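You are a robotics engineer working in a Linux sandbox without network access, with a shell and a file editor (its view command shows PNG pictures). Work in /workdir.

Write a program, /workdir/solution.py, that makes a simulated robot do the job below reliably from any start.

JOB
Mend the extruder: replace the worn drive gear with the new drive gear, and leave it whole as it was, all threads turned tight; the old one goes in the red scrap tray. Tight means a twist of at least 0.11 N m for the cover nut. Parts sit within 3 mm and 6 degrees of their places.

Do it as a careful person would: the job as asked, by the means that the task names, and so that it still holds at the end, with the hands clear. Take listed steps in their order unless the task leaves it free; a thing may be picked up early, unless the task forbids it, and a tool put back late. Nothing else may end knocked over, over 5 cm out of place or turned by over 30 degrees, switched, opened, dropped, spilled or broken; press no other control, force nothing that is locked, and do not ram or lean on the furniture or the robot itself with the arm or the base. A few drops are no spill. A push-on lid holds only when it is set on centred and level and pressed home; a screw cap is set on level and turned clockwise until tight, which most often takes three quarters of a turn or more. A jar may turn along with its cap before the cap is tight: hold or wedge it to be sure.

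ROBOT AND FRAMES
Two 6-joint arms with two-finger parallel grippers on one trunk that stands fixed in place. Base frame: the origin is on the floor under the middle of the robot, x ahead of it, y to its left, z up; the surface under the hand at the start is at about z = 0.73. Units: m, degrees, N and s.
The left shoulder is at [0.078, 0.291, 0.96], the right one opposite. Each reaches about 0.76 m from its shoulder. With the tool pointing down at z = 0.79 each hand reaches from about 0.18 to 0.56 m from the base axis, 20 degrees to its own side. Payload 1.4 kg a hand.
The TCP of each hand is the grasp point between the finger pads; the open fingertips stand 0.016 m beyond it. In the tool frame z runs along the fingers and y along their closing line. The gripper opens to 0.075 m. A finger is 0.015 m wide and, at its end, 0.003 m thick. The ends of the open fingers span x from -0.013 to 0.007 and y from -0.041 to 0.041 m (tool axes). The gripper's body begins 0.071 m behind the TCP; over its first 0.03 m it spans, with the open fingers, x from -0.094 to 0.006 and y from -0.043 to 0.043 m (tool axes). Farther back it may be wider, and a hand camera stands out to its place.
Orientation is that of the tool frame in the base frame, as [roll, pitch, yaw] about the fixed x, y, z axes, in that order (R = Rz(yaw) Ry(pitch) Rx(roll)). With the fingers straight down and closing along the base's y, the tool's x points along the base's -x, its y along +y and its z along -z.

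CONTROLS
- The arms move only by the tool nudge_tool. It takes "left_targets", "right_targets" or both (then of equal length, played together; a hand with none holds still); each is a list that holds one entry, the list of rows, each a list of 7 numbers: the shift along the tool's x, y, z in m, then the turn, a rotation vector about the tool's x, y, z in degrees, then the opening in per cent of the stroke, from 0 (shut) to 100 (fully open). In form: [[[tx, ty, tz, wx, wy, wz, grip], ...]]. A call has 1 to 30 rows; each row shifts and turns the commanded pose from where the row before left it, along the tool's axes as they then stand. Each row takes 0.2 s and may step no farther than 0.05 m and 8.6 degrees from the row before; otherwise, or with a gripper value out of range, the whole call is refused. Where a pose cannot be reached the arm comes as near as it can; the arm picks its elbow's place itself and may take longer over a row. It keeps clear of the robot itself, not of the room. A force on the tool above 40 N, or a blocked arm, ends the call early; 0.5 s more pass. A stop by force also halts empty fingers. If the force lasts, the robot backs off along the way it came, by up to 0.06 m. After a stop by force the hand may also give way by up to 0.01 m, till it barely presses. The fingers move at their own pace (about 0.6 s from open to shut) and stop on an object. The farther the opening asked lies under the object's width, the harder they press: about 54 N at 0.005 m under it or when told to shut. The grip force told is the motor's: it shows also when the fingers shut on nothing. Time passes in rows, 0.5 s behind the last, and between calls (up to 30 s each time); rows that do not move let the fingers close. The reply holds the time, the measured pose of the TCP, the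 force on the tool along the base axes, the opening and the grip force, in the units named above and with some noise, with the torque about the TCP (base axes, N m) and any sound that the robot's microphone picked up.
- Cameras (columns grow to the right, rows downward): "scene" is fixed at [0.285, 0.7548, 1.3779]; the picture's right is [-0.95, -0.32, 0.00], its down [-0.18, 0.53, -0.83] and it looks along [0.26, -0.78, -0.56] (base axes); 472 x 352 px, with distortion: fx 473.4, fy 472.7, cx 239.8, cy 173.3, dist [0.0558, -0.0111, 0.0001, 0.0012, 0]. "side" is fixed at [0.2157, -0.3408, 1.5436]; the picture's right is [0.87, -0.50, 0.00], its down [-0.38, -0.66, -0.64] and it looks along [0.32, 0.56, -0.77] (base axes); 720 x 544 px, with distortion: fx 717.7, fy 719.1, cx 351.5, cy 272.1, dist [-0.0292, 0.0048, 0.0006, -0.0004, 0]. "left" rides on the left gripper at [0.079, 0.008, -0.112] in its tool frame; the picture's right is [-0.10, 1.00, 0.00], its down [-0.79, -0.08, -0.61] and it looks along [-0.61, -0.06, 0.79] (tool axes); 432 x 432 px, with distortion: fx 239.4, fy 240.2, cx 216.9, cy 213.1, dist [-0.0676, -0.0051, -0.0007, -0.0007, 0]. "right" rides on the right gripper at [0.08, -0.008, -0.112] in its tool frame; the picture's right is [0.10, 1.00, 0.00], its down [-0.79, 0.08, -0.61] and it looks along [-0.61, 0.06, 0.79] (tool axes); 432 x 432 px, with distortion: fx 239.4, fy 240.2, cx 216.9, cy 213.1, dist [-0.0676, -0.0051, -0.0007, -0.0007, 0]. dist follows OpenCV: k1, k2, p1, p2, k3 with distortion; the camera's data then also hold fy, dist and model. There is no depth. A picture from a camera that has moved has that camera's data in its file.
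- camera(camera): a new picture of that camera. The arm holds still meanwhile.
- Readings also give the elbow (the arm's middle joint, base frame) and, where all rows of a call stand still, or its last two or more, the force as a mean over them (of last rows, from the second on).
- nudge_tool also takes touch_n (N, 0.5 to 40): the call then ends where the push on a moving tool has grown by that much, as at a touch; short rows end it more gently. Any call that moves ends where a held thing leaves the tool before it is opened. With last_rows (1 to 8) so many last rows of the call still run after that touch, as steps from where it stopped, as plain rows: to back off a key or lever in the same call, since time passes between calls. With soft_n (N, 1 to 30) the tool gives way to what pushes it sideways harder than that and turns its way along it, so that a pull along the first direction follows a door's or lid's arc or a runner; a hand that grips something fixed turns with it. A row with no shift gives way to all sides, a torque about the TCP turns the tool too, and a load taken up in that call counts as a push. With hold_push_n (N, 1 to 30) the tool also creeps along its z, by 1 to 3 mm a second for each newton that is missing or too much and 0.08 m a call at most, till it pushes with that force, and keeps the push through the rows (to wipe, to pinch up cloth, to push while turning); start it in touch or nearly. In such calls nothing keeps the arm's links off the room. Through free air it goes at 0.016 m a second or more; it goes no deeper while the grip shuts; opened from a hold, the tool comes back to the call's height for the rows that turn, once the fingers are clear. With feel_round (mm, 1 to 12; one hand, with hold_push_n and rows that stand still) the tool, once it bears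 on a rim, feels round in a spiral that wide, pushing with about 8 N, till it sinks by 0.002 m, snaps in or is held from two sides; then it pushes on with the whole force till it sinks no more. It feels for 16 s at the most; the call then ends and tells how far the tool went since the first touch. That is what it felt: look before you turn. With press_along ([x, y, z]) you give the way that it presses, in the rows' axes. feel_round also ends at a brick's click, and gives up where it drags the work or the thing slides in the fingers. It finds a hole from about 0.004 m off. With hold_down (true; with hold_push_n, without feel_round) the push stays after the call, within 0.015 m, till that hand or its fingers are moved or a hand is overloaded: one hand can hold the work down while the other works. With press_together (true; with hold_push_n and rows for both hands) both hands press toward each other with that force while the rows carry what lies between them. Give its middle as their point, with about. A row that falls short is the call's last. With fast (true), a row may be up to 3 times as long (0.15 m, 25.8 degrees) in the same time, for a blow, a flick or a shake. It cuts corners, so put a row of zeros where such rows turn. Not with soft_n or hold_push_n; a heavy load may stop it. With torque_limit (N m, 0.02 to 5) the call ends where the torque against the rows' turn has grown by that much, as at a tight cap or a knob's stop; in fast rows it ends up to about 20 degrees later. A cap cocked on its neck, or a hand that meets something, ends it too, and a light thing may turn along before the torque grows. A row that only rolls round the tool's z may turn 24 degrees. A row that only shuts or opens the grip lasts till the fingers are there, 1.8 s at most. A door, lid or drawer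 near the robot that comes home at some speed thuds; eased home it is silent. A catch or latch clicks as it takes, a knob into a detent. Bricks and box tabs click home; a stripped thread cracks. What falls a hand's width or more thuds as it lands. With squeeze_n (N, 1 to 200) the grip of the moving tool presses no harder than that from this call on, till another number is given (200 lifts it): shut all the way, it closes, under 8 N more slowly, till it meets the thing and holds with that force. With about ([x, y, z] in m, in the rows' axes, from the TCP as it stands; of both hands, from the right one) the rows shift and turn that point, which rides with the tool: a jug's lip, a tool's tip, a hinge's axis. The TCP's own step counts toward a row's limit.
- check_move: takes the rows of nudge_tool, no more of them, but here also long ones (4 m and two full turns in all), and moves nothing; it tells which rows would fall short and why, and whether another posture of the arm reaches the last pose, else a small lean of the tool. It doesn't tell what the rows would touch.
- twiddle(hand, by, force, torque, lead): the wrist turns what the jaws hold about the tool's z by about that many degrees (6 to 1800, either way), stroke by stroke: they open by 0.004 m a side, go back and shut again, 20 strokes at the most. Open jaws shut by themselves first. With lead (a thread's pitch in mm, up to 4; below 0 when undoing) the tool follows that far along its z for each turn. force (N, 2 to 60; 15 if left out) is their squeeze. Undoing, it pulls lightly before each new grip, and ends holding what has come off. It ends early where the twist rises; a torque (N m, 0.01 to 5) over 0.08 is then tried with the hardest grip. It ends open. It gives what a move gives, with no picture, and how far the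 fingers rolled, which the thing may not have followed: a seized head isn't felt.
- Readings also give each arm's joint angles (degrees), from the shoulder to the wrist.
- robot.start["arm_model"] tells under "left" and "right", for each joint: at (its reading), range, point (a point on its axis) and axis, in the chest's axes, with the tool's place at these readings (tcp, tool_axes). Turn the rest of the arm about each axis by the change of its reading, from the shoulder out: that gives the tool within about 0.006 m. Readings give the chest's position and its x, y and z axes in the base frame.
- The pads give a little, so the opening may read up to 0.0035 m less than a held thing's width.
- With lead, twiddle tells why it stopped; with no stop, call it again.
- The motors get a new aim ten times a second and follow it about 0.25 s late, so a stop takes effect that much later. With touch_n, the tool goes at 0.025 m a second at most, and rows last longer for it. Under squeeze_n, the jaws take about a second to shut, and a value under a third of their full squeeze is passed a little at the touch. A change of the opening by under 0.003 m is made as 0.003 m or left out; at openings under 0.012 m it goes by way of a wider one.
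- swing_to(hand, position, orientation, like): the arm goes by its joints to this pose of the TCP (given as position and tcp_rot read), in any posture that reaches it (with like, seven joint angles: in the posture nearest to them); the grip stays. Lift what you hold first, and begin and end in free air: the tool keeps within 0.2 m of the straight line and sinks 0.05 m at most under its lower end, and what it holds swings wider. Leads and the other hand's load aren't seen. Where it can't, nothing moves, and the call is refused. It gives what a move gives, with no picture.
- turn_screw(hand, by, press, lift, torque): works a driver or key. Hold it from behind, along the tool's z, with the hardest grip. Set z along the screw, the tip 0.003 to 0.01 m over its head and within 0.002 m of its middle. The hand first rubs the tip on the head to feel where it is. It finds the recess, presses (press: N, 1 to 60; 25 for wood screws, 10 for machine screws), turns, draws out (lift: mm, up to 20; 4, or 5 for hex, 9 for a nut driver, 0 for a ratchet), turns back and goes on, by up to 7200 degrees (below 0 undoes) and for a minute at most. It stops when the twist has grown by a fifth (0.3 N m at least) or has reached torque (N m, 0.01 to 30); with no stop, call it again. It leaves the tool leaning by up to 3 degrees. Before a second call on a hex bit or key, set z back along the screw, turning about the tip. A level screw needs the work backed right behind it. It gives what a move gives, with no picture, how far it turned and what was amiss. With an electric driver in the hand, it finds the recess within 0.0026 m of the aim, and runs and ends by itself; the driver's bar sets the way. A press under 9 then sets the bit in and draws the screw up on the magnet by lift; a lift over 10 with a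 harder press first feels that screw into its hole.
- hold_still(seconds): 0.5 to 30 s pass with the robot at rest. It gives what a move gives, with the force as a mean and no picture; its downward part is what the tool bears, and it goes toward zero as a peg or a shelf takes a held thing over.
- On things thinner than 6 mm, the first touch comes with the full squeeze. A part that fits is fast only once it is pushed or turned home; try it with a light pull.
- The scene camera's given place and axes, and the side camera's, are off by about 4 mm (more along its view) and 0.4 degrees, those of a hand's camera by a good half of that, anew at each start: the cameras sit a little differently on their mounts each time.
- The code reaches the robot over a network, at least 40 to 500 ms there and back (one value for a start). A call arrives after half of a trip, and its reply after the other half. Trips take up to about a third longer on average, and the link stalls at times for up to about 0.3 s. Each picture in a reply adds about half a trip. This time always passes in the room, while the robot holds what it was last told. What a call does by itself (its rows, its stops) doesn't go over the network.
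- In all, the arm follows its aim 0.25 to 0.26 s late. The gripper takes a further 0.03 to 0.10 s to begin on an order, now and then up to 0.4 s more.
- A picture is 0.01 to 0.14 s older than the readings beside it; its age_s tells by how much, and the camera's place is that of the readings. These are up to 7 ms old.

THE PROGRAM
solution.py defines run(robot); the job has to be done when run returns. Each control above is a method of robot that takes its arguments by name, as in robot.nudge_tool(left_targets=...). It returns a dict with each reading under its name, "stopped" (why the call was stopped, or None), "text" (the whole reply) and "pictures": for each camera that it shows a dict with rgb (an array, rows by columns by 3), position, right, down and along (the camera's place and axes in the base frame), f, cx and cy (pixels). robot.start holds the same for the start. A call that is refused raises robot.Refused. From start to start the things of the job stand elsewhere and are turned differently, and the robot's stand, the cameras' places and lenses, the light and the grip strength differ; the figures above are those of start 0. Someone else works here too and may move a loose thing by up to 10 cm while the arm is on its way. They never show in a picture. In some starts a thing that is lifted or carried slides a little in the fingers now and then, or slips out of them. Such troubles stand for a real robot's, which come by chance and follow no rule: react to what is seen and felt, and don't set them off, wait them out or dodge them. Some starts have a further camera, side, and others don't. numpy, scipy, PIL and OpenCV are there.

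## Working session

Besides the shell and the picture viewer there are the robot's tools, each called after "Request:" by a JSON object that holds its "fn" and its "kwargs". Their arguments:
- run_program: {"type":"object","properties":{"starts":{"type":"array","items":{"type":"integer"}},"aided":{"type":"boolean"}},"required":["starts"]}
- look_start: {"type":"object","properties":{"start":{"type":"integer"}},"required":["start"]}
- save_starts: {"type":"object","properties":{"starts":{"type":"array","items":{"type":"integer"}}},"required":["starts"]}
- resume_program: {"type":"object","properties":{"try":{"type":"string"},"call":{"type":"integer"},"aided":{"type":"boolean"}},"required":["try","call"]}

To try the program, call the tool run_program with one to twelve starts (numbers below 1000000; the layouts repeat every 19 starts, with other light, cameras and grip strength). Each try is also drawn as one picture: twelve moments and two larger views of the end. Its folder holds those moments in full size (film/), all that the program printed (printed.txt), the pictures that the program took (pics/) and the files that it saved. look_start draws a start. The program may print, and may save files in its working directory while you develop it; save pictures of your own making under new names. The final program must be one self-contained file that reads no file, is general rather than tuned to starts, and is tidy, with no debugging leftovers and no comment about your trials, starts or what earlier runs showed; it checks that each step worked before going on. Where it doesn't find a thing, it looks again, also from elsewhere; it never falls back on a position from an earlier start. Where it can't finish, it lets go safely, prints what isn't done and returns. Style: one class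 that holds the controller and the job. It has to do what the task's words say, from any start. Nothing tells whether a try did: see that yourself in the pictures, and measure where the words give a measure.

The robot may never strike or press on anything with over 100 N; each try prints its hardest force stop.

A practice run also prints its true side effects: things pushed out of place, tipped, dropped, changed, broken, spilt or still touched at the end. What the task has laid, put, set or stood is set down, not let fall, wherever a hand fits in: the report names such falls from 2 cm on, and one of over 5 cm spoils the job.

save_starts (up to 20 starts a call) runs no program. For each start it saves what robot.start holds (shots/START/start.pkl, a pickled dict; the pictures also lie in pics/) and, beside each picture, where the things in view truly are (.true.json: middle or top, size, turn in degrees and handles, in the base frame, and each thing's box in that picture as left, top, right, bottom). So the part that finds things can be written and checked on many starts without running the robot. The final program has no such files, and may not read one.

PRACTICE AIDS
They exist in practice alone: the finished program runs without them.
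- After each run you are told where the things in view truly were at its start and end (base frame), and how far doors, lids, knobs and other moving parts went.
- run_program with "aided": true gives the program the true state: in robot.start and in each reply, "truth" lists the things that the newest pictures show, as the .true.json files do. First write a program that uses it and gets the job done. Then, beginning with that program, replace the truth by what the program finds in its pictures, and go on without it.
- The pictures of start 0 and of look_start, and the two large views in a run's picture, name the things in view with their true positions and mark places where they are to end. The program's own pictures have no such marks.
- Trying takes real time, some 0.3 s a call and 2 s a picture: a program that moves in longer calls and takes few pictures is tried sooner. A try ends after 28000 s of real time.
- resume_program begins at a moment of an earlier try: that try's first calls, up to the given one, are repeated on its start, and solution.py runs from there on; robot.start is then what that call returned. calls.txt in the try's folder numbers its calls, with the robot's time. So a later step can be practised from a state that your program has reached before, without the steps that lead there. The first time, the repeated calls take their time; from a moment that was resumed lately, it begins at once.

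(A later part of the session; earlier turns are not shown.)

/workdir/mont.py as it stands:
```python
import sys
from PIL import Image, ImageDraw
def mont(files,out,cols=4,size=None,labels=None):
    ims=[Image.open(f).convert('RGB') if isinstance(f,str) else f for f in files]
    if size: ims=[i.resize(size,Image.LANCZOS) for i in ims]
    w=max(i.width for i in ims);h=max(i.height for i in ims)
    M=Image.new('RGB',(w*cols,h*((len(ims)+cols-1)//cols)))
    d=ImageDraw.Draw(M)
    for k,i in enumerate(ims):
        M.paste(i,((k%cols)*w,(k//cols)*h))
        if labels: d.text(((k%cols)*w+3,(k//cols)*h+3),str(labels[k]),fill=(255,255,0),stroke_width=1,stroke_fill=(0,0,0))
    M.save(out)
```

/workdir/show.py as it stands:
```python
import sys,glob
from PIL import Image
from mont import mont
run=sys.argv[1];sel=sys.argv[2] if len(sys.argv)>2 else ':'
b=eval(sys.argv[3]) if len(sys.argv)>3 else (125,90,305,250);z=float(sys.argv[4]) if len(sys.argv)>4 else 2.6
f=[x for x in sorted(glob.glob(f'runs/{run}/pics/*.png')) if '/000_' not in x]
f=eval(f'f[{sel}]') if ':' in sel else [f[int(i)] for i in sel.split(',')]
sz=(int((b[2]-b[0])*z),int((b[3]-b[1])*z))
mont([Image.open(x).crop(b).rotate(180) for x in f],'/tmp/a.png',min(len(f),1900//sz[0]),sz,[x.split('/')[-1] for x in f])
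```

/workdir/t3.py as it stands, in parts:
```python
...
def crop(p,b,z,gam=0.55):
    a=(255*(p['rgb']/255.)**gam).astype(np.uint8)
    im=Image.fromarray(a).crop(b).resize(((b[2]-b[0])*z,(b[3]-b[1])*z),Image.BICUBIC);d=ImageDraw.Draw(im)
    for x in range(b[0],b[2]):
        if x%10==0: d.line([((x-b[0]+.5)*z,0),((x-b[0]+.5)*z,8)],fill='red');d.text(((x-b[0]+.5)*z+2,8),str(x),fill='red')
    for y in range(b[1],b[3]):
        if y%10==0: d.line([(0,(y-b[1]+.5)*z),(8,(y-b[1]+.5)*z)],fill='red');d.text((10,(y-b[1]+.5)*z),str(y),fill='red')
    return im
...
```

```bash
cd /workdir; cut -c1-170 runs/009_start0/printed.txt | head -24; python3 show.py 009_start0 : '(125,70,305,230)' 2.1
```

```text
MARK nutup call 163
165 t287 down p [-4.5  2.3 24.1] lag [-1.1  1.1  8.4] [ 0.6 -0.3  0.3] F [0.5, -0.1, 1.7] M [-0.04, 0.04, -0.02] w 0.0215 20.5  
     T extruder cover [0.525, 0.13, 0.804] -89.0 0
     T cover nut [0.497, 0.312, 0.746] -102.0 0
     T cover nut [0.525, 0.095, 0.815] -89.0 0
('look', np.float64(0.9045454545454545), array([-0.44, -0.64, -0.64]))
('look', np.float64(0.8097560975609757), array([-0.98, -0.19, -0.08]))
172 t299 at p [-1.7  4.4 29.9] lag [-1.4  0.8  3.3] [ 0.7 -0.3  0.1] F [-1.4, -0.4, -0.2] M [-0.02, -0.02, 0.02] w 0.0335 0.1  
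MARK atnut2 call 172
173 t304 stroke 120 p [-2.3  3.4 33. ] lag [-1.4 -0.2  5.7] [ 0.6 -0.8  0.4] F [-0.2, 0.8, -1.0] M [0.03, -0.05, 0.01] w 0.0322 0.0  
177 t320 stroke 600 p [-2.9  3.7 33.5] lag [-1.9  0.1  4.9] [ 0.5 -0.8  0.3] F [0.0, -0.5, -1.8] M [0.02, -0.03, 0.04] w 0.0322 0.0  
181 t337 stroke 1080 p [-3.   3.7 34.1] lag [-2.3  0.2  4.2] [ 0.8 -0.3  0.3] F [1.2, 0.2, 0.3] M [0.03, 0.0, 0.07] w 0.0324 0.0  
185 t353 stroke 1560 p [-2.9  4.4 36.4] lag [-1.9  0.8  5.2] [ 0.6 -0.6  0.1] F [-1.4, 0.8, -0.1] M [0.02, -0.02, 0.02] w 0.0325 0.1  
189 t366 pull 1920 p [-1.1 -1.7 36.5] lag [ 0.6 -2.6 -2.8] [-0.2 -0.7  0.3] F [-1.1, 0.1, -3.1] M [-0.11, -0.11, 0.01] w 0.0214 35.7  
     T cover nut [0.497, 0.312, 0.746] -102.0 0
     T cover nut [0.525, 0.093, 0.819] -109.0 2
192 t375 pull 2040 p [ 0.6 -0.7 38.5] lag [ 0.7  1.4 -3.3] [ 0.5 -0.6  0.2] F [1.9, -0.2, -1.2] M [-0.06, -0.02, 0.01] w 0.0216 32.7  
     T cover nut [0.497, 0.312, 0.746] -102.0 0
     T cover nut [0.523, 0.094, 0.82] 11.0 2
STOP stopped in row 6 (left hand): the held thing left the tool; the commanded pose is now the measured one []
198 t395 down p [-3.6 -0.4 16.8] lag [-0.3 -1.5  0.8] [-0.1 -0.   0. ] F [-0.9, -0.1, 0.8] M [-0.01, 0.01, 0.03] w 0.0185 0.0  
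     T extruder cover [0.525, 0.164, 0.804] -89.0 36
     T cover nut [0.497, 0.312, 0.746] -102.0 0
     T cover nut [0.525, 0.144, 0.837] 8.0 36
```

View /tmp/a.png

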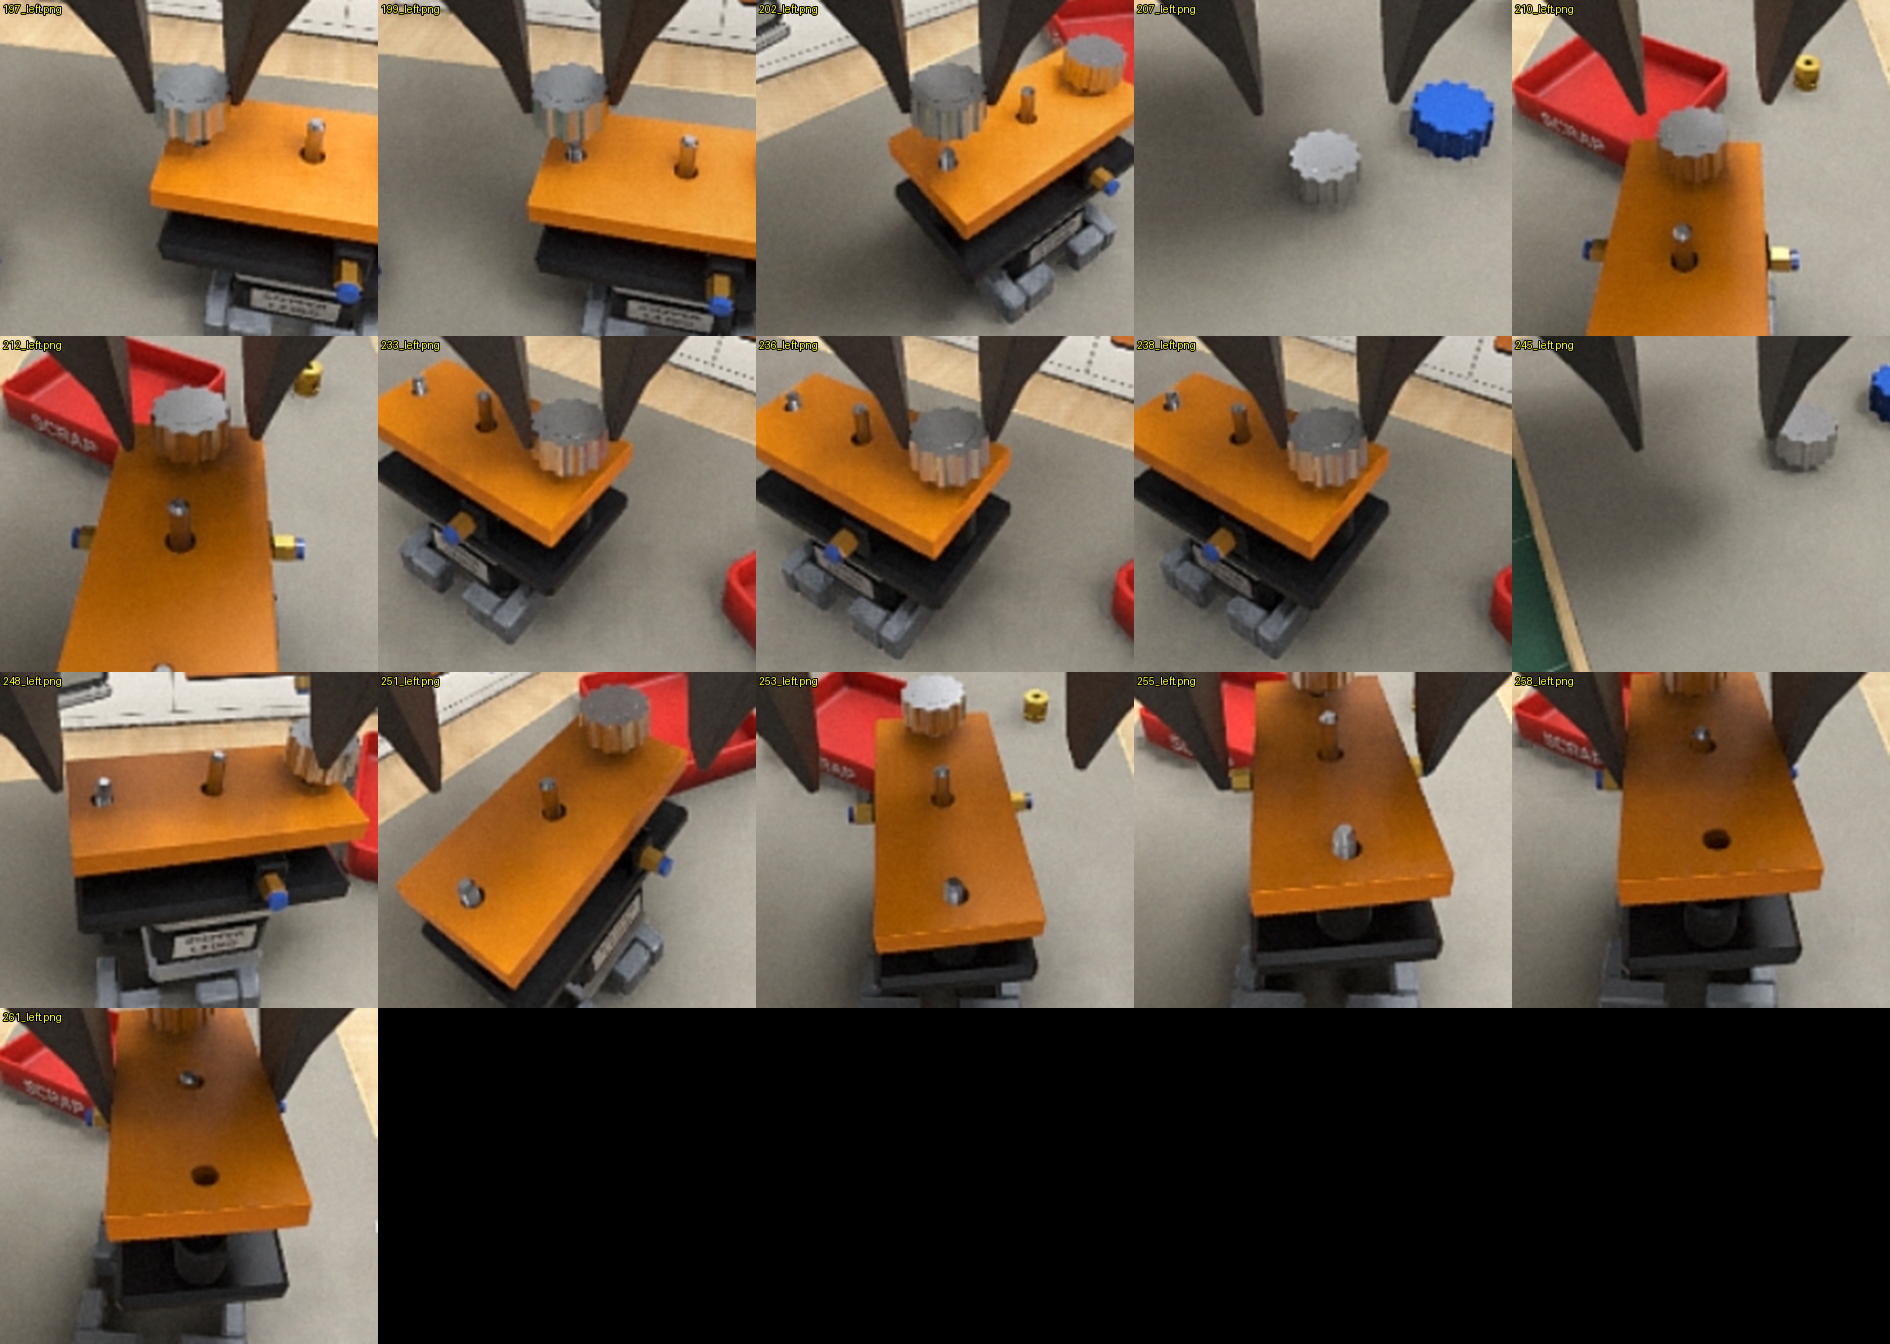

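```bash
cd /workdir; python3 -c "
from mont import mont
from PIL import Image
P='runs/009_start0/pics/'
def c(f,x,y,r=30): return Image.open(P+f).crop((x-r,y-r,x+r,y+r)).rotate(180)
ims=[c('207_left.png',214,150),c('207_left.png',153,173),c('199_left.png',213,175,35),c('202_left.png',213,175,35),c('212_left.png',214,188),c('255_left.png',205,149),c('251_left.png',261,125),c('248_left.png',256,172)]
mont(ims,'/tmp/a.png',4,(470,470))"
```

```text
(no output)
```

View /tmp/a.png

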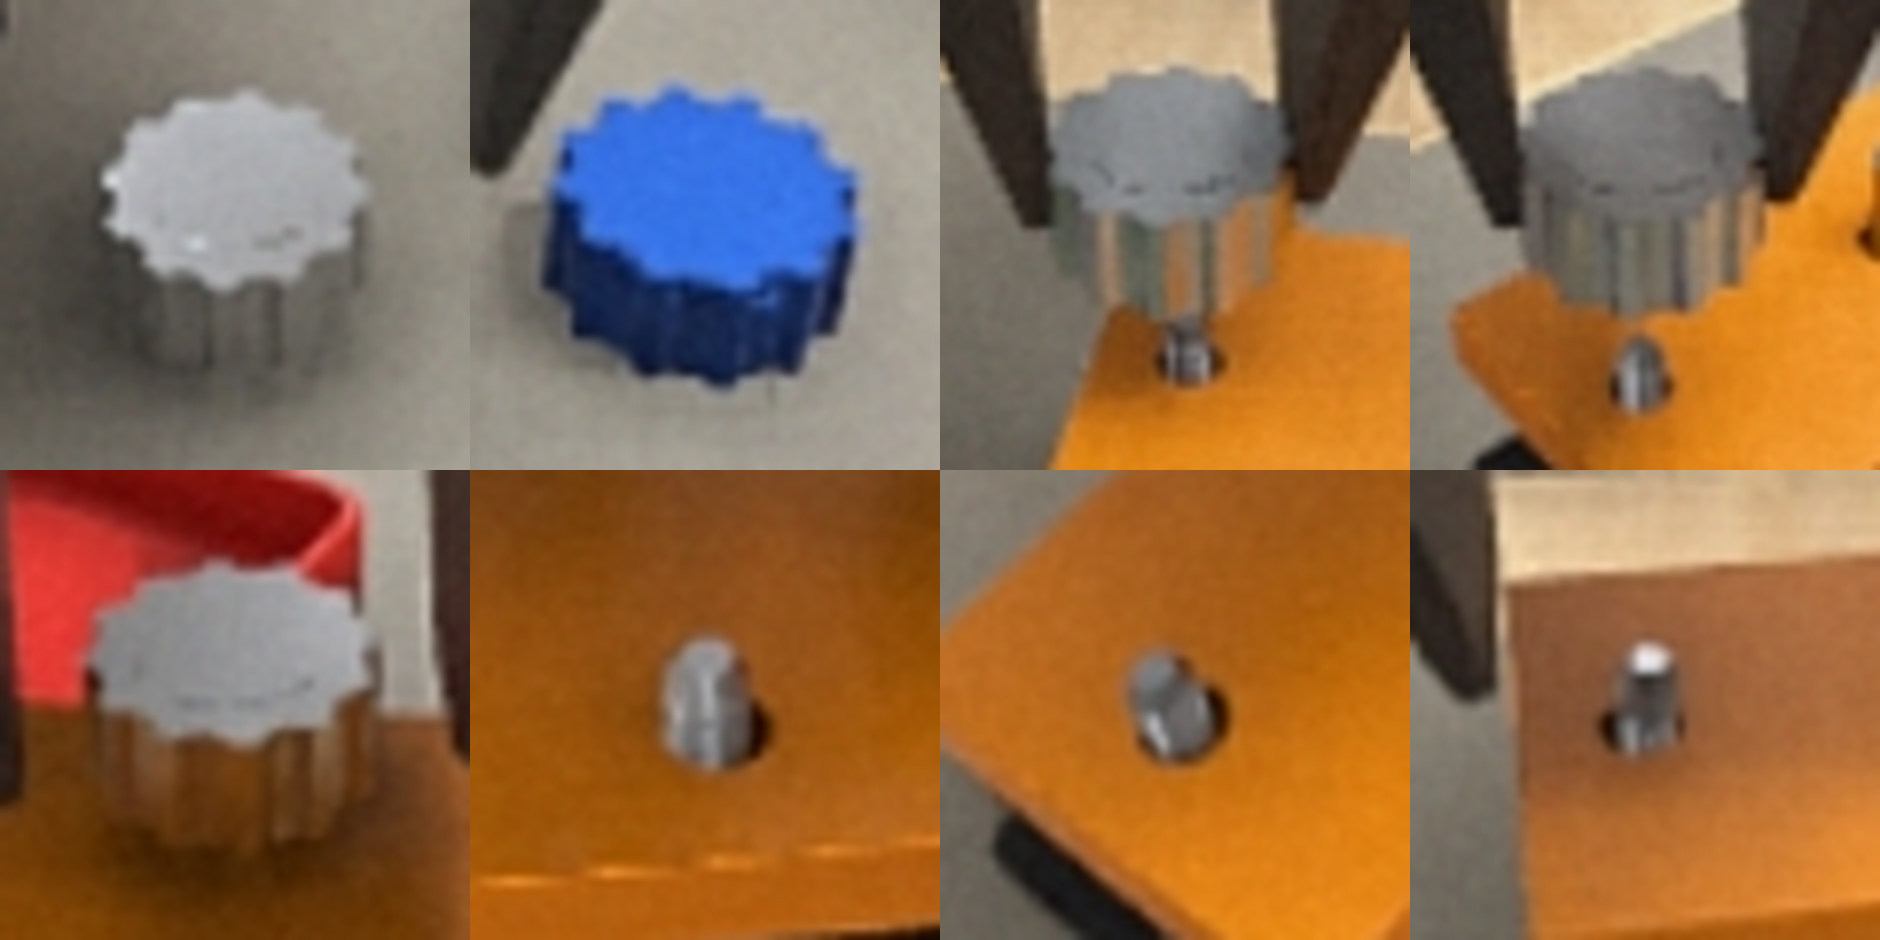

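```bash
cd /workdir && ls && cat core.py
```

```text
__pycache__
core.py
dev.py
devj.py
kin.py
mont.py
pics
runs
shots
show.py
solution.py
start0
t1.py
t2.py
t3.py
t4.py
t5.py
vis.py
import numpy as np, cv2
from scipy.spatial import ConvexHull
from scipy.spatial.transform import Rotation
MM=1e-3
UP=np.array([0,0,1.])
def frame(R=np.eye(3),p=(0,0,0)):
    T=np.eye(4);T[:3,:3]=R;T[:3,3]=p;return T
def shift(x,y,z): return frame(p=np.array([x,y,z])*MM)
def turn(v): return Rotation.from_rotvec(v).as_matrix()
def unturn(R): return Rotation.from_matrix(R).as_rotvec()
def spin(deg,axis=2): return frame(turn(np.eye(3)[axis]*np.radians(deg)))
def inv(T): return frame(T[:3,:3].T,-T[:3,:3].T@T[:3,3])
def carry(T,P): return np.asarray(P)@T[:3,:3].T+T[:3,3]
def square(R):
    u,_,v=np.linalg.svd(R);return u@v
def bump(T,x): return T@frame(turn(x[3:]),x[:3])
def box(c,s): return ('box',np.array(c)*MM,np.array(s)*MM/2)
def cyl(x,y,z0,z1,r): return ('cyl',np.array([x,y,(z0+z1)/2])*MM,np.array([r,r,(z1-z0)/2])*MM)
def hand_pose(yaw,lean,ahead=3.5,above=0):
    "tool in the frame of a grasp point"
    return spin(yaw)@shift(-ahead,0,above)@spin(-lean,1)@frame(np.diag([-1.,1,-1]))
OUTER=[(7,2.44,15),(7,7.42,-12.84),(7,22.94,-50)]
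INNER=[(-4.45,.09,14),(-16.72,.05,0),(-40.6,1.76,-26)]
TIP=[(7,1,13.9),(7,2.2,13.9)]
class Core:
    def __init__(s,robot):
        s.robot=robot;s.last=st=robot.start
        chest=frame(square(np.array(st['chest axes']).T),st['chest position']);s.arm={};J=[0,1,3,4,5,6]
        for h,m in st['arm_model'].items():
            ax=np.array(m['axis'])[J]@chest[:3,:3].T
            s.arm[h]=dict(at=np.radians(m['at'])[J],rng=np.radians(m['range'])[J],pt=carry(chest,np.array(m['point'])[J]),ax=ax/np.linalg.norm(ax,axis=1)[:,None],tool=chest@frame(square(np.array(m['tool_axes']).T),m['tcp']))
        s.aim={h:s.read(h) for h in s.arm};s.open={h:100. for h in s.arm}
        s.lens={};s.mount={};s.off={h:np.zeros(6) for h in s.arm};s.bias={h:np.zeros(6) for h in s.arm}
        for h in s.arm:
            p=st['pictures'][h];s.lens[h]=inv(s.read(h))@s.cam_pose(p);s.mount[h]=s.calibrate(h,p)
    def read(s,h='left'):
        return frame(Rotation.from_euler('xyz',s.last[h+'_tcp_rot'],degrees=True).as_matrix(),s.last[h+'_position'])
    def fk(s,h,q,jac=False):
        a=s.arm[h];T=np.eye(4);P=[];A=[];Rs=Rotation.from_rotvec(a['ax']*(q-a['at'])[:,None]).as_matrix()
        for pt,ax,R in zip(a['pt'],a['ax'],Rs):
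            P.append(carry(T,pt));A.append(T[:3,:3]@ax);T=T@frame(R,pt-R@pt)
        T=T@a['tool']
        return (T,np.vstack([np.cross(A,T[:3,3]-P).T,np.transpose(A)])) if jac else T
    def ik(s,h,T,check=False):
        a=s.arm[h];q=np.radians(s.last[h+'_joint angles'])[[0,1,3,4,5,6]]
        for _ in range(60):
            F,J=s.fk(h,q,True);e=np.r_[T[:3,3]-F[:3,3],unturn(T[:3,:3]@F[:3,:3].T)]
            if np.abs(e).max()<1e-6: break
            d=np.linalg.solve(J.T@J+1e-5*np.eye(6),J.T@e);q=q+d*min(1,.3/np.abs(d).max())
            if check: q=np.clip(q,*a['rng'].T)
        return (q,np.abs(e).max()<1e-4) if check else q
    def true(s,h='left',T=None): return s.fk(h,s.ik(h,s.read(h) if T is None else T)+s.off[h])
    def order(s,h,T): return s.fk(h,s.ik(h,T)-s.off[h]-s.bias[h])
    def play(s,h,aims,width=None,step=0.03,ang=7.5,still=0,**kw):
        "aims: poses, or numbers (a row that only sets the opening, in mm)"
        if width is not None: s.open[h]=float(np.clip(width/.75,0,100))
        A=s.aim[h];g=s.open[h];poses=[]
        for T in aims:
            if np.isscalar(T):
                g=float(np.clip(T/.75,0,100));poses.append((A,g));continue
            w=unturn(A[:3,:3].T@T[:3,:3]);v=T[:3,3]-A[:3,3];n=max(1,int(np.ceil(max(np.linalg.norm(v)/step,np.degrees(np.linalg.norm(w))/ang)-1e-6)))
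            poses+=[(frame(A[:3,:3]@turn(w*k/n),A[:3,3]+v*k/n),g) for k in range(1,n+1)];A=T
        poses+=[(A,g)]*still
        for i in range(0,len(poses),30):
            rows=[]
            for T,g in poses[i:i+30]:
                D=inv(s.aim[h])@T;s.aim[h]=T;s.open[h]=g;rows.append([*map(float,np.round(np.r_[D[:3,3],np.degrees(unturn(D[:3,:3]))],7)),g])
            s.last=s.robot.nudge_tool(**{h+'_targets':[rows]},**kw)
            if s.last['stopped'] or 'out of reach' in s.last['text']:
                s.aim[h]=s.read(h);print('STOP',s.last['stopped'],[l for l in s.last['text'].split('\n') if 'reach' in l]);return False
        return True
    def shaken(s,h,T,n=10,size=1.4):
        q=s.ik(h,T);band=np.radians([.3,.7,-.7,.6,.35,.5])
        return [s.fk(h,q+band*size*(1-k/n)*(-1)**k) for k in range(n)]+[T]
    def move(s,*Ts,h='left',settle=False,**kw):
        aims=[T if np.isscalar(T) else s.order(h,T) for T in Ts]
        if settle: aims+=s.shaken(h,aims[-1])
        return s.play(h,aims,**kw)
    # ---- seeing
    @staticmethod
    def cam_pose(p): return frame(square(np.array([p['right'],p['down'],p['along']]).T),p['position'])
    @staticmethod
    def project(p,P):
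        k1,k2,p1,p2,k3=p.get('dist',np.zeros(5));z=np.maximum(P[...,2],1e-4);x=P[...,0]/z;y=P[...,1]/z;r=np.minimum(x*x+y*y,2.5);d=1+r*(k1+r*(k2+r*k3))
        return np.stack([p['f']*(x*d+2*p1*x*y+p2*(r+2*x*x))+p['cx'],p.get('fy',p['f'])*(y*d+p1*(r+2*y*y)+2*p2*x*y)+p['cy']],-1)
    @staticmethod
    def rays(p,u):
        K=np.array([[p['f'],0,p['cx']],[0,p.get('fy',p['f']),p['cy']],[0,0,1]])
        q=cv2.undistortPointsIter(np.asarray(u,float).reshape(-1,1,2),K,np.array(p.get('dist',np.zeros(5)),float),None,None,(3,20,1e-8)).reshape(-1,2)
        return np.c_[q,np.ones(len(q))]
    @staticmethod
    def outline(shape,eye,step):
        kind,c,h=shape[:3];P=[];D=[]
        if kind=='line':
            n=max(3,int(np.linalg.norm(h-c)/step));return c+(h-c)*np.linspace(.08,.92,n)[:,None],np.tile((h-c)/np.linalg.norm(h-c),(n,1))
        e=eye-c
        if kind=='box':
            for a in range(3):
                b,d=(a+1)%3,(a+2)%3
                for sb in(-1,1):
                    for sd in(-1,1):
                        if e[b]*sb>h[b] or e[d]*sd>h[d]:
                            n=max(2,int(2*h[a]/step));p=np.zeros((n,3));p[:,a]=np.linspace(-1,1,n)*max(h[a]-.0018,h[a]*.3);p[:,b]=sb*h[b];p[:,d]=sd*h[d]
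                            P.append(p);D.append(np.tile(np.eye(3)[a],(n,1)))
        else:
            r=h[0];n=max(12,int(2*np.pi*r/step));t=np.arange(n)*2*np.pi/n;u=np.c_[np.cos(t),np.sin(t),0*t]
            for k in(-1,1):
                m=(u@e>r)|(e[2]*k>h[2]);P.append(u[m]*r+[0,0,k*h[2]]);D.append(np.cross(UP,u[m]))
                a=np.arctan2(e[1],e[0])+k*np.arccos(min(1,r/np.hypot(*e[:2])));n=max(2,int(3*h[2]/step))
                P.append(np.array([r*np.cos(a),r*np.sin(a),0])+UP*np.linspace(-1,1,n)[:,None]*max(h[2]-.001,h[2]*.3));D.append(np.tile(UP,(n,1)))
        return np.vstack(P)+c,np.vstack(D)
    @staticmethod
    def hides(shape,eye,P,grow):
        kind,c,h=shape[:3]
        if kind=='line': return np.zeros(len(P),bool)
        d=P-eye;d=np.where(np.abs(d)<1e-12,1e-12,d)
        if kind=='hull':
            num=grow-(c@eye+h);den=d@c.T;t=num/np.where(np.abs(den)<1e-12,1e-12,den)
            t0=np.where(den<0,t,-9).max(1);t1=np.where(den>=0,t,9).min(1)
        else:
            o=eye-c;h=h+grow;a=(-h-o)/d;b=(h-o)/d;lo=np.minimum(a,b);hi=np.maximum(a,b);t0=lo.max(1);t1=hi.min(1)
            if kind=='cyl':
                A=(d[:,:2]**2).sum(1);B=d[:,:2]@o[:2];q=B*B-A*(o[:2]@o[:2]-h[0]**2);r=np.sqrt(np.maximum(q,0))
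                t0=np.maximum((-B-r)/A,lo[:,2]);t1=np.where(q>0,np.minimum((-B+r)/A,hi[:,2]),-1)
        return (t0<t1)&(t1>0)&(t0<.999-2.5*grow/np.linalg.norm(d,axis=1))
    @staticmethod
    def fingers(width):
        out=[]
        for k in(-1,1):
            for V in([(7,0,15),(7,2.6,15),(-3,0,16),(-3,2.6,16),(7,0,-13),(7,7.5,-13),(-29,0,-13),(-29,7.5,-13)],[(7,0,-13),(7,7.5,-13),(-29,0,-13),(-29,7.5,-13),(7,0,-62),(7,27,-56),(-75,0,-62),(-75,24,-62)]):
                q=ConvexHull(np.array(V)*[1,k,1]*MM+[0,k*width/2,0]).equations;out.append(('hull',q[:,:3],q[:,3]))
        return out+[box((-44,0,-110),(102,130,102))]
    def samples(s,T,shapes,others,step):
        eye=inv(T)[:3,3];E=[s.outline(x,eye,step) for x in shapes]
        P=np.vstack([e[0] for e in E]);D=np.vstack([e[1] for e in E]);K=np.repeat(np.arange(len(E)),[len(e[0]) for e in E]);ok=np.ones(len(P),bool)
        for k,x in enumerate(shapes): ok&=~(s.hides(x,eye,P,.0005)&(K!=k))
        for To,xs in others:
            Q=carry(inv(To)@T,P)
            for x in xs: ok&=~s.hides(x,inv(To)[:3,3],Q,.001)
        return P[ok],D[ok],K[ok]
    def normals(s,p,T,P,D):
        Q=carry(T,P);u=s.project(p,Q);t=s.project(p,Q+D@T[:3,:3].T*1e-4)-u;t/=np.linalg.norm(t,axis=1)[:,None]+1e-12
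        ok=(Q[:,2]>.02)&(u>3).all(1)&(u<np.array(p['rgb'].shape[1::-1])-4).all(1)&((Q[:,:2]**2).sum(1)<2.4*Q[:,2]**2)
        return u,t,t[:,::-1]*[1,-1],ok
    def seek(s,p,img,T,P,D,reach):
        u,t,n,ok=s.normals(p,T,P,D);x=np.arange(-reach-1.5,reach+1.51,.5);prof=0
        for a in(-1,0,1):
            g=(u[:,None]+n[:,None]*x[:,None]+t[:,None]*a).astype(np.float32)
            prof=prof+cv2.remap(img,g[...,0],g[...,1],cv2.INTER_CUBIC,borderMode=cv2.BORDER_REPLICATE)/3
        G=np.linalg.norm(prof[:,4:]-prof[:,:-4],axis=2);x=x[2:-2];mid=G[:,1:-1]
        sc=np.where((mid>=G[:,:-2])&(mid>G[:,2:]),np.minimum(mid,60)*np.exp(-(x[1:-1]/reach)**2),0);i=sc.argmax(1)+1;r=np.arange(len(P))
        a,b,c=G[r,i-1],G[r,i],G[r,i+1];off=x[i]+.25*(a-c)/np.minimum(a-2*b+c,-1e-6)
        return u+n*off[:,None],n,np.minimum(b,60)/60*((sc.max(1)>0)&(b>10)),ok
    def coarse(s,p,T,shapes,others,R):
        img=cv2.GaussianBlur(p['rgb'].astype(np.float32),(0,0),.8);gx=cv2.Sobel(img,cv2.CV_32F,1,0)/4;gy=cv2.Sobel(img,cv2.CV_32F,0,1)/4
        G=[np.linalg.norm(gx*np.cos(a)+gy*np.sin(a),axis=2) for a in np.arange(8)*np.pi/8]
        maps=[np.pad(cv2.GaussianBlur(np.clip(G[k]-G[k-4],0,40),(0,0),1.),R,constant_values=8) for k in range(8)]
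        P,D,_=s.samples(T,shapes,others,.002);u,_,n,ok=s.normals(p,T,P,D);sc=np.zeros((2*R+1,2*R+1))
        if not ok.any(): return T
        for (x,y),k in zip(np.round(u[ok]).astype(int),np.round(np.arctan2(n[ok,1],n[ok,0])*8/np.pi).astype(int)%8): sc+=maps[k][y:y+2*R+1,x:x+2*R+1]
        dy,dx=np.array(np.unravel_index(sc.argmax(),sc.shape))-R;c=carry(T,P[ok]).mean(0);d=s.rays(p,s.project(p,c)+[dx,dy])[0]
        return frame(p=d*np.linalg.norm(c)/np.linalg.norm(d)-c)@T
    def fit(s,p,T,shapes,others=(),R=0,reaches=(4,3,2,2,2),prior=(.02,.02,.02,.1,.1,.1),step=.002):
        if R: T=s.coarse(p,T,shapes,others,R)
        img=p['rgb'].astype(np.float32);T0=T;x=np.zeros(6);L=1/np.array(prior)**2
        for reach in reaches:
            P,D,K=s.samples(T,shapes,others,step)
            if len(P)<6: return T,0.
            m,n,w,ok=s.seek(p,img,T,P,D,reach);w=w*ok;c=max(.5,reach*.3)
            f=lambda x:((s.project(p,carry(bump(T0,x),P))-m)*n).sum(1)
            for _ in range(4):
                r=f(x);J=np.array([f(x+d)-r for d in np.eye(6)*1e-6]).T*1e6;W=w/(1+(r/c)**2)**2/c**2
                x=x-np.linalg.solve(J.T@(J*W[:,None])+np.diag(L),J.T@(W*r)+L*x)
            T=bump(T0,x)
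        return T,((np.abs(f(x))<.8)&(w>0)).sum()/max(ok.sum(),20)
    def calibrate(s,h,p):
        w=s.last[h+'_width'];lines=[]
        for k in(-1,1):
            for V in(OUTER,INNER,TIP):
                V=np.array(V)*[1,k,1]*MM+[0,k*w/2,0];lines+=[('line',a,b) for a,b in zip(V,V[1:])]
        best=max((s.fit(p,shift(0,0,z)@inv(s.lens[h]),lines,R=12,reaches=(5,3,2,2),prior=(.01,.01,.01,.002,.002,.002)) for z in(-4,0,4)),key=lambda f:f[1])
        return inv(best[0])
    def snap(s,h='left'):
        p=s.robot.camera(camera=h)['pictures'][h];p['tool']=s.cam_pose(p)@inv(s.lens[h]);p['hand']=h
        p['own']=[(inv(s.mount[h]),s.fingers(s.last[h+'_width']))];p['eye']=s.true(h,p['tool'])@s.mount[h]
        return p
    def look(s,shapes,h='left',R=14,others=(),p=None):
        p=p or s.snap(h);T,q=s.fit(p,inv(p['eye'])@s.E,shapes,p['own']+list(others),R=R);eye=s.E@inv(T);tool=eye@inv(s.mount[h])
        s.dbg=('look',q,(eye-p['eye'])[:3,3]*1e3)
        if q>.4: s.off[h]=s.ik(h,tool)-s.ik(h,p['tool']);p['eye']=eye
        p['fit']=T;p['q']=q
        return p
```

```bash
cd /workdir && cat devj.py && echo ------- && cat solution.py && echo ------ && cat show.py && cat mont.py && ls runs
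```

```text
import pickle,os,sys,time,glob
import numpy as np
from core import *
np.set_printoptions(precision=2,suppress=True,linewidth=200)
class Tap:
    "counts and logs the calls"
    def __init__(s,robot): s.r=robot;s.n=0;s.log=[];s.start=robot.start;s.Refused=robot.Refused
    def __getattr__(s,k):
        f=getattr(s.r,k)
        def g(**kw):
            r=f(**kw);s.n+=1;s.log.append((s.n,k,kw,r));return r
        return g
def make(cls,robot,resume=None):
    t=Tap(robot)
    if resume is None: return cls(t)
    j=cls.__new__(cls);st=pickle.load(open(resume,'rb'));j.__dict__.update(st);j.robot=t;t.n=st['_n'];j.last=robot.start if 'clock' in robot.start else st['last'];return j
def mark(j,name):
    st={k:v for k,v in j.__dict__.items() if k!='robot'};st['_n']=j.robot.n;pickle.dump(st,open(f'ck_{name}.pkl','wb'));print('MARK',name,'call',j.robot.n)
def say(j,tag='',h='left',ref=None):
    r=j.last;T=inv(j.E if ref is None else ref)@j.true(h)
    print(j.robot.n,'t%.0f'%r['clock'],tag,'p',np.round(T[:3,3]*1e3,1),'lag',np.round((j.read(h)-j.aim[h])[:3,3]*1e3,1),np.round(np.degrees(unturn(j.read(h)[:3,:3]@j.aim[h][:3,:3].T)),1),'F',r[h+'_ft_force'],'M',r[h+'_moment'],'w',r[h+'_width'],r[h+'_gripper_force'],r['stopped'] or '',[l for l in r['text'].split('\n') if not l.startswith(('left_','right_','chest','clock','left joints','right joints','truth'))] or '')
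def truth(r,*names):
    for t in r.get('truth',[]):
        if any(n in t['name'] for n in names) and 'centre' in t: print('     T',t['name'],t['centre'],t['yaw'],t['tilt'])
def dump(j): pickle.dump(j.robot.log,open('log.pkl','wb'))
COVER=[box((0,0,4),(44,90,8))]
PLATE=[box((0,0,-21),(45.5,89.5,8))]
NUTS=[cyl(0,35,10,22,11.3),cyl(0,-35,10,22,11.3)]
WHEEL=[cyl(0,0,12,25,14.7)]
-------
import sys; sys.path.insert(0,'/workdir')
from devj import *
def run(robot):
    j=make(Core,robot,'/workdir/runs/008_start0/ck_free.pkl')
    def park(S,yaw,h,w):
        G=S@shift(0,0,h)@hand_pose(yaw,20)
        j.move(shift(0,0,25)@j.true(),shift(0,0,110)@G,shift(0,0,12)@G)
        j.move(shift(0,0,-5)@G,step=.004,settle=True);say(j,'down',ref=S)
        j.move(j.true(),w,shift(0,0,30)@G);j.snap();truth(j.robot.log[-1][3],'nut','cover')
        j.move(shift(0,0,110)@G)
    N=j.E@shift(0,35,0)
    g=lambda yaw,dz=0:N@shift(0,0,27+dz)@hand_pose(yaw,20)
    j.move(g(20,18),settle=True);j.snap()
    j.move(g(-30,22),settle=True);j.snap()
    mark(j,'nutup')
    park(j.E@shift(-30,180,-61),-20,21,36)
    N=j.E@shift(0,-35,0)
    j.move(g(-80,22),width=34,settle=True)
    j.look(COVER+NUTS[1:]);print(j.dbg)
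    j.move(g(-80),settle=True);j.look(COVER+NUTS[1:]);print(j.dbg);say(j,'at',ref=N)
    mark(j,'atnut2')
    done=0;sw=120
    for k in range(24):
        h=done/360
        Ts=[18]+[g(-80+sw*t,h+sw*t/360) for t in np.linspace(0,1,7)[1:]];done+=sw;h=done/360
        if done>=1900:
            j.move(*Ts,g(-80+sw,h+8),fast=True,ang=24,squeeze_n=200,settle=True)
            j.look(COVER);say(j,'pull %d'%done,ref=N);truth(j.robot.log[-1][3],'nut')
            if (inv(N)@j.true())[2,3]>(27+h+4.5)*MM: break
            Ts=[g(-80+sw,h)]
        j.move(*Ts,32,*[g(-80+sw*t,h) for t in np.linspace(1,0,7)[1:]],fast=True,ang=24,squeeze_n=200)
        if k%4==0: say(j,'stroke %d'%done,ref=N)
    j.move(g(-80+sw,22));j.snap()
    park(j.E@shift(-30,230,-61),-20,21,36)
    for yaw in (0,-45,-90): j.move(j.E@shift(0,0,45)@hand_pose(yaw,20),width=75,settle=True);j.look(COVER);print(j.dbg)
    mark(j,'overcover')
    G=j.E@shift(0,0,15)@hand_pose(-90,20)
    j.move(G,width=56,settle=True);j.look(COVER);print(j.dbg);say(j,'at')
    j.move(G,40);say(j,'shut')
    j.move(shift(0,0,16)@G,step=.003,settle=True);j.snap();say(j,'up')
    j.move(shift(0,0,32)@G,step=.003,settle=True);j.snap();say(j,'up')
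    mark(j,'coverup')
    dump(j)
------
import sys,glob
from PIL import Image
from mont import mont
run=sys.argv[1];sel=sys.argv[2] if len(sys.argv)>2 else ':'
b=eval(sys.argv[3]) if len(sys.argv)>3 else (125,90,305,250);z=float(sys.argv[4]) if len(sys.argv)>4 else 2.6
f=[x for x in sorted(glob.glob(f'runs/{run}/pics/*.png')) if '/000_' not in x]
f=eval(f'f[{sel}]') if ':' in sel else [f[int(i)] for i in sel.split(',')]
sz=(int((b[2]-b[0])*z),int((b[3]-b[1])*z))
mont([Image.open(x).crop(b).rotate(180) for x in f],'/tmp/a.png',min(len(f),1900//sz[0]),sz,[x.split('/')[-1] for x in f])
import sys
from PIL import Image, ImageDraw
def mont(files,out,cols=4,size=None,labels=None):
    ims=[Image.open(f).convert('RGB') if isinstance(f,str) else f for f in files]
    if size: ims=[i.resize(size,Image.LANCZOS) for i in ims]
    w=max(i.width for i in ims);h=max(i.height for i in ims)
    M=Image.new('RGB',(w*cols,h*((len(ims)+cols-1)//cols)))
    d=ImageDraw.Draw(M)
    for k,i in enumerate(ims):
        M.paste(i,((k%cols)*w,(k//cols)*h))
        if labels: d.text(((k%cols)*w+3,(k//cols)*h+3),str(labels[k]),fill=(255,255,0),stroke_width=1,stroke_fill=(0,0,0))
    M.save(out)
002_start0
003_start0
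004_start0
005_start0
005_start7
006_start0
007_start0
008_start0
009_start0
```

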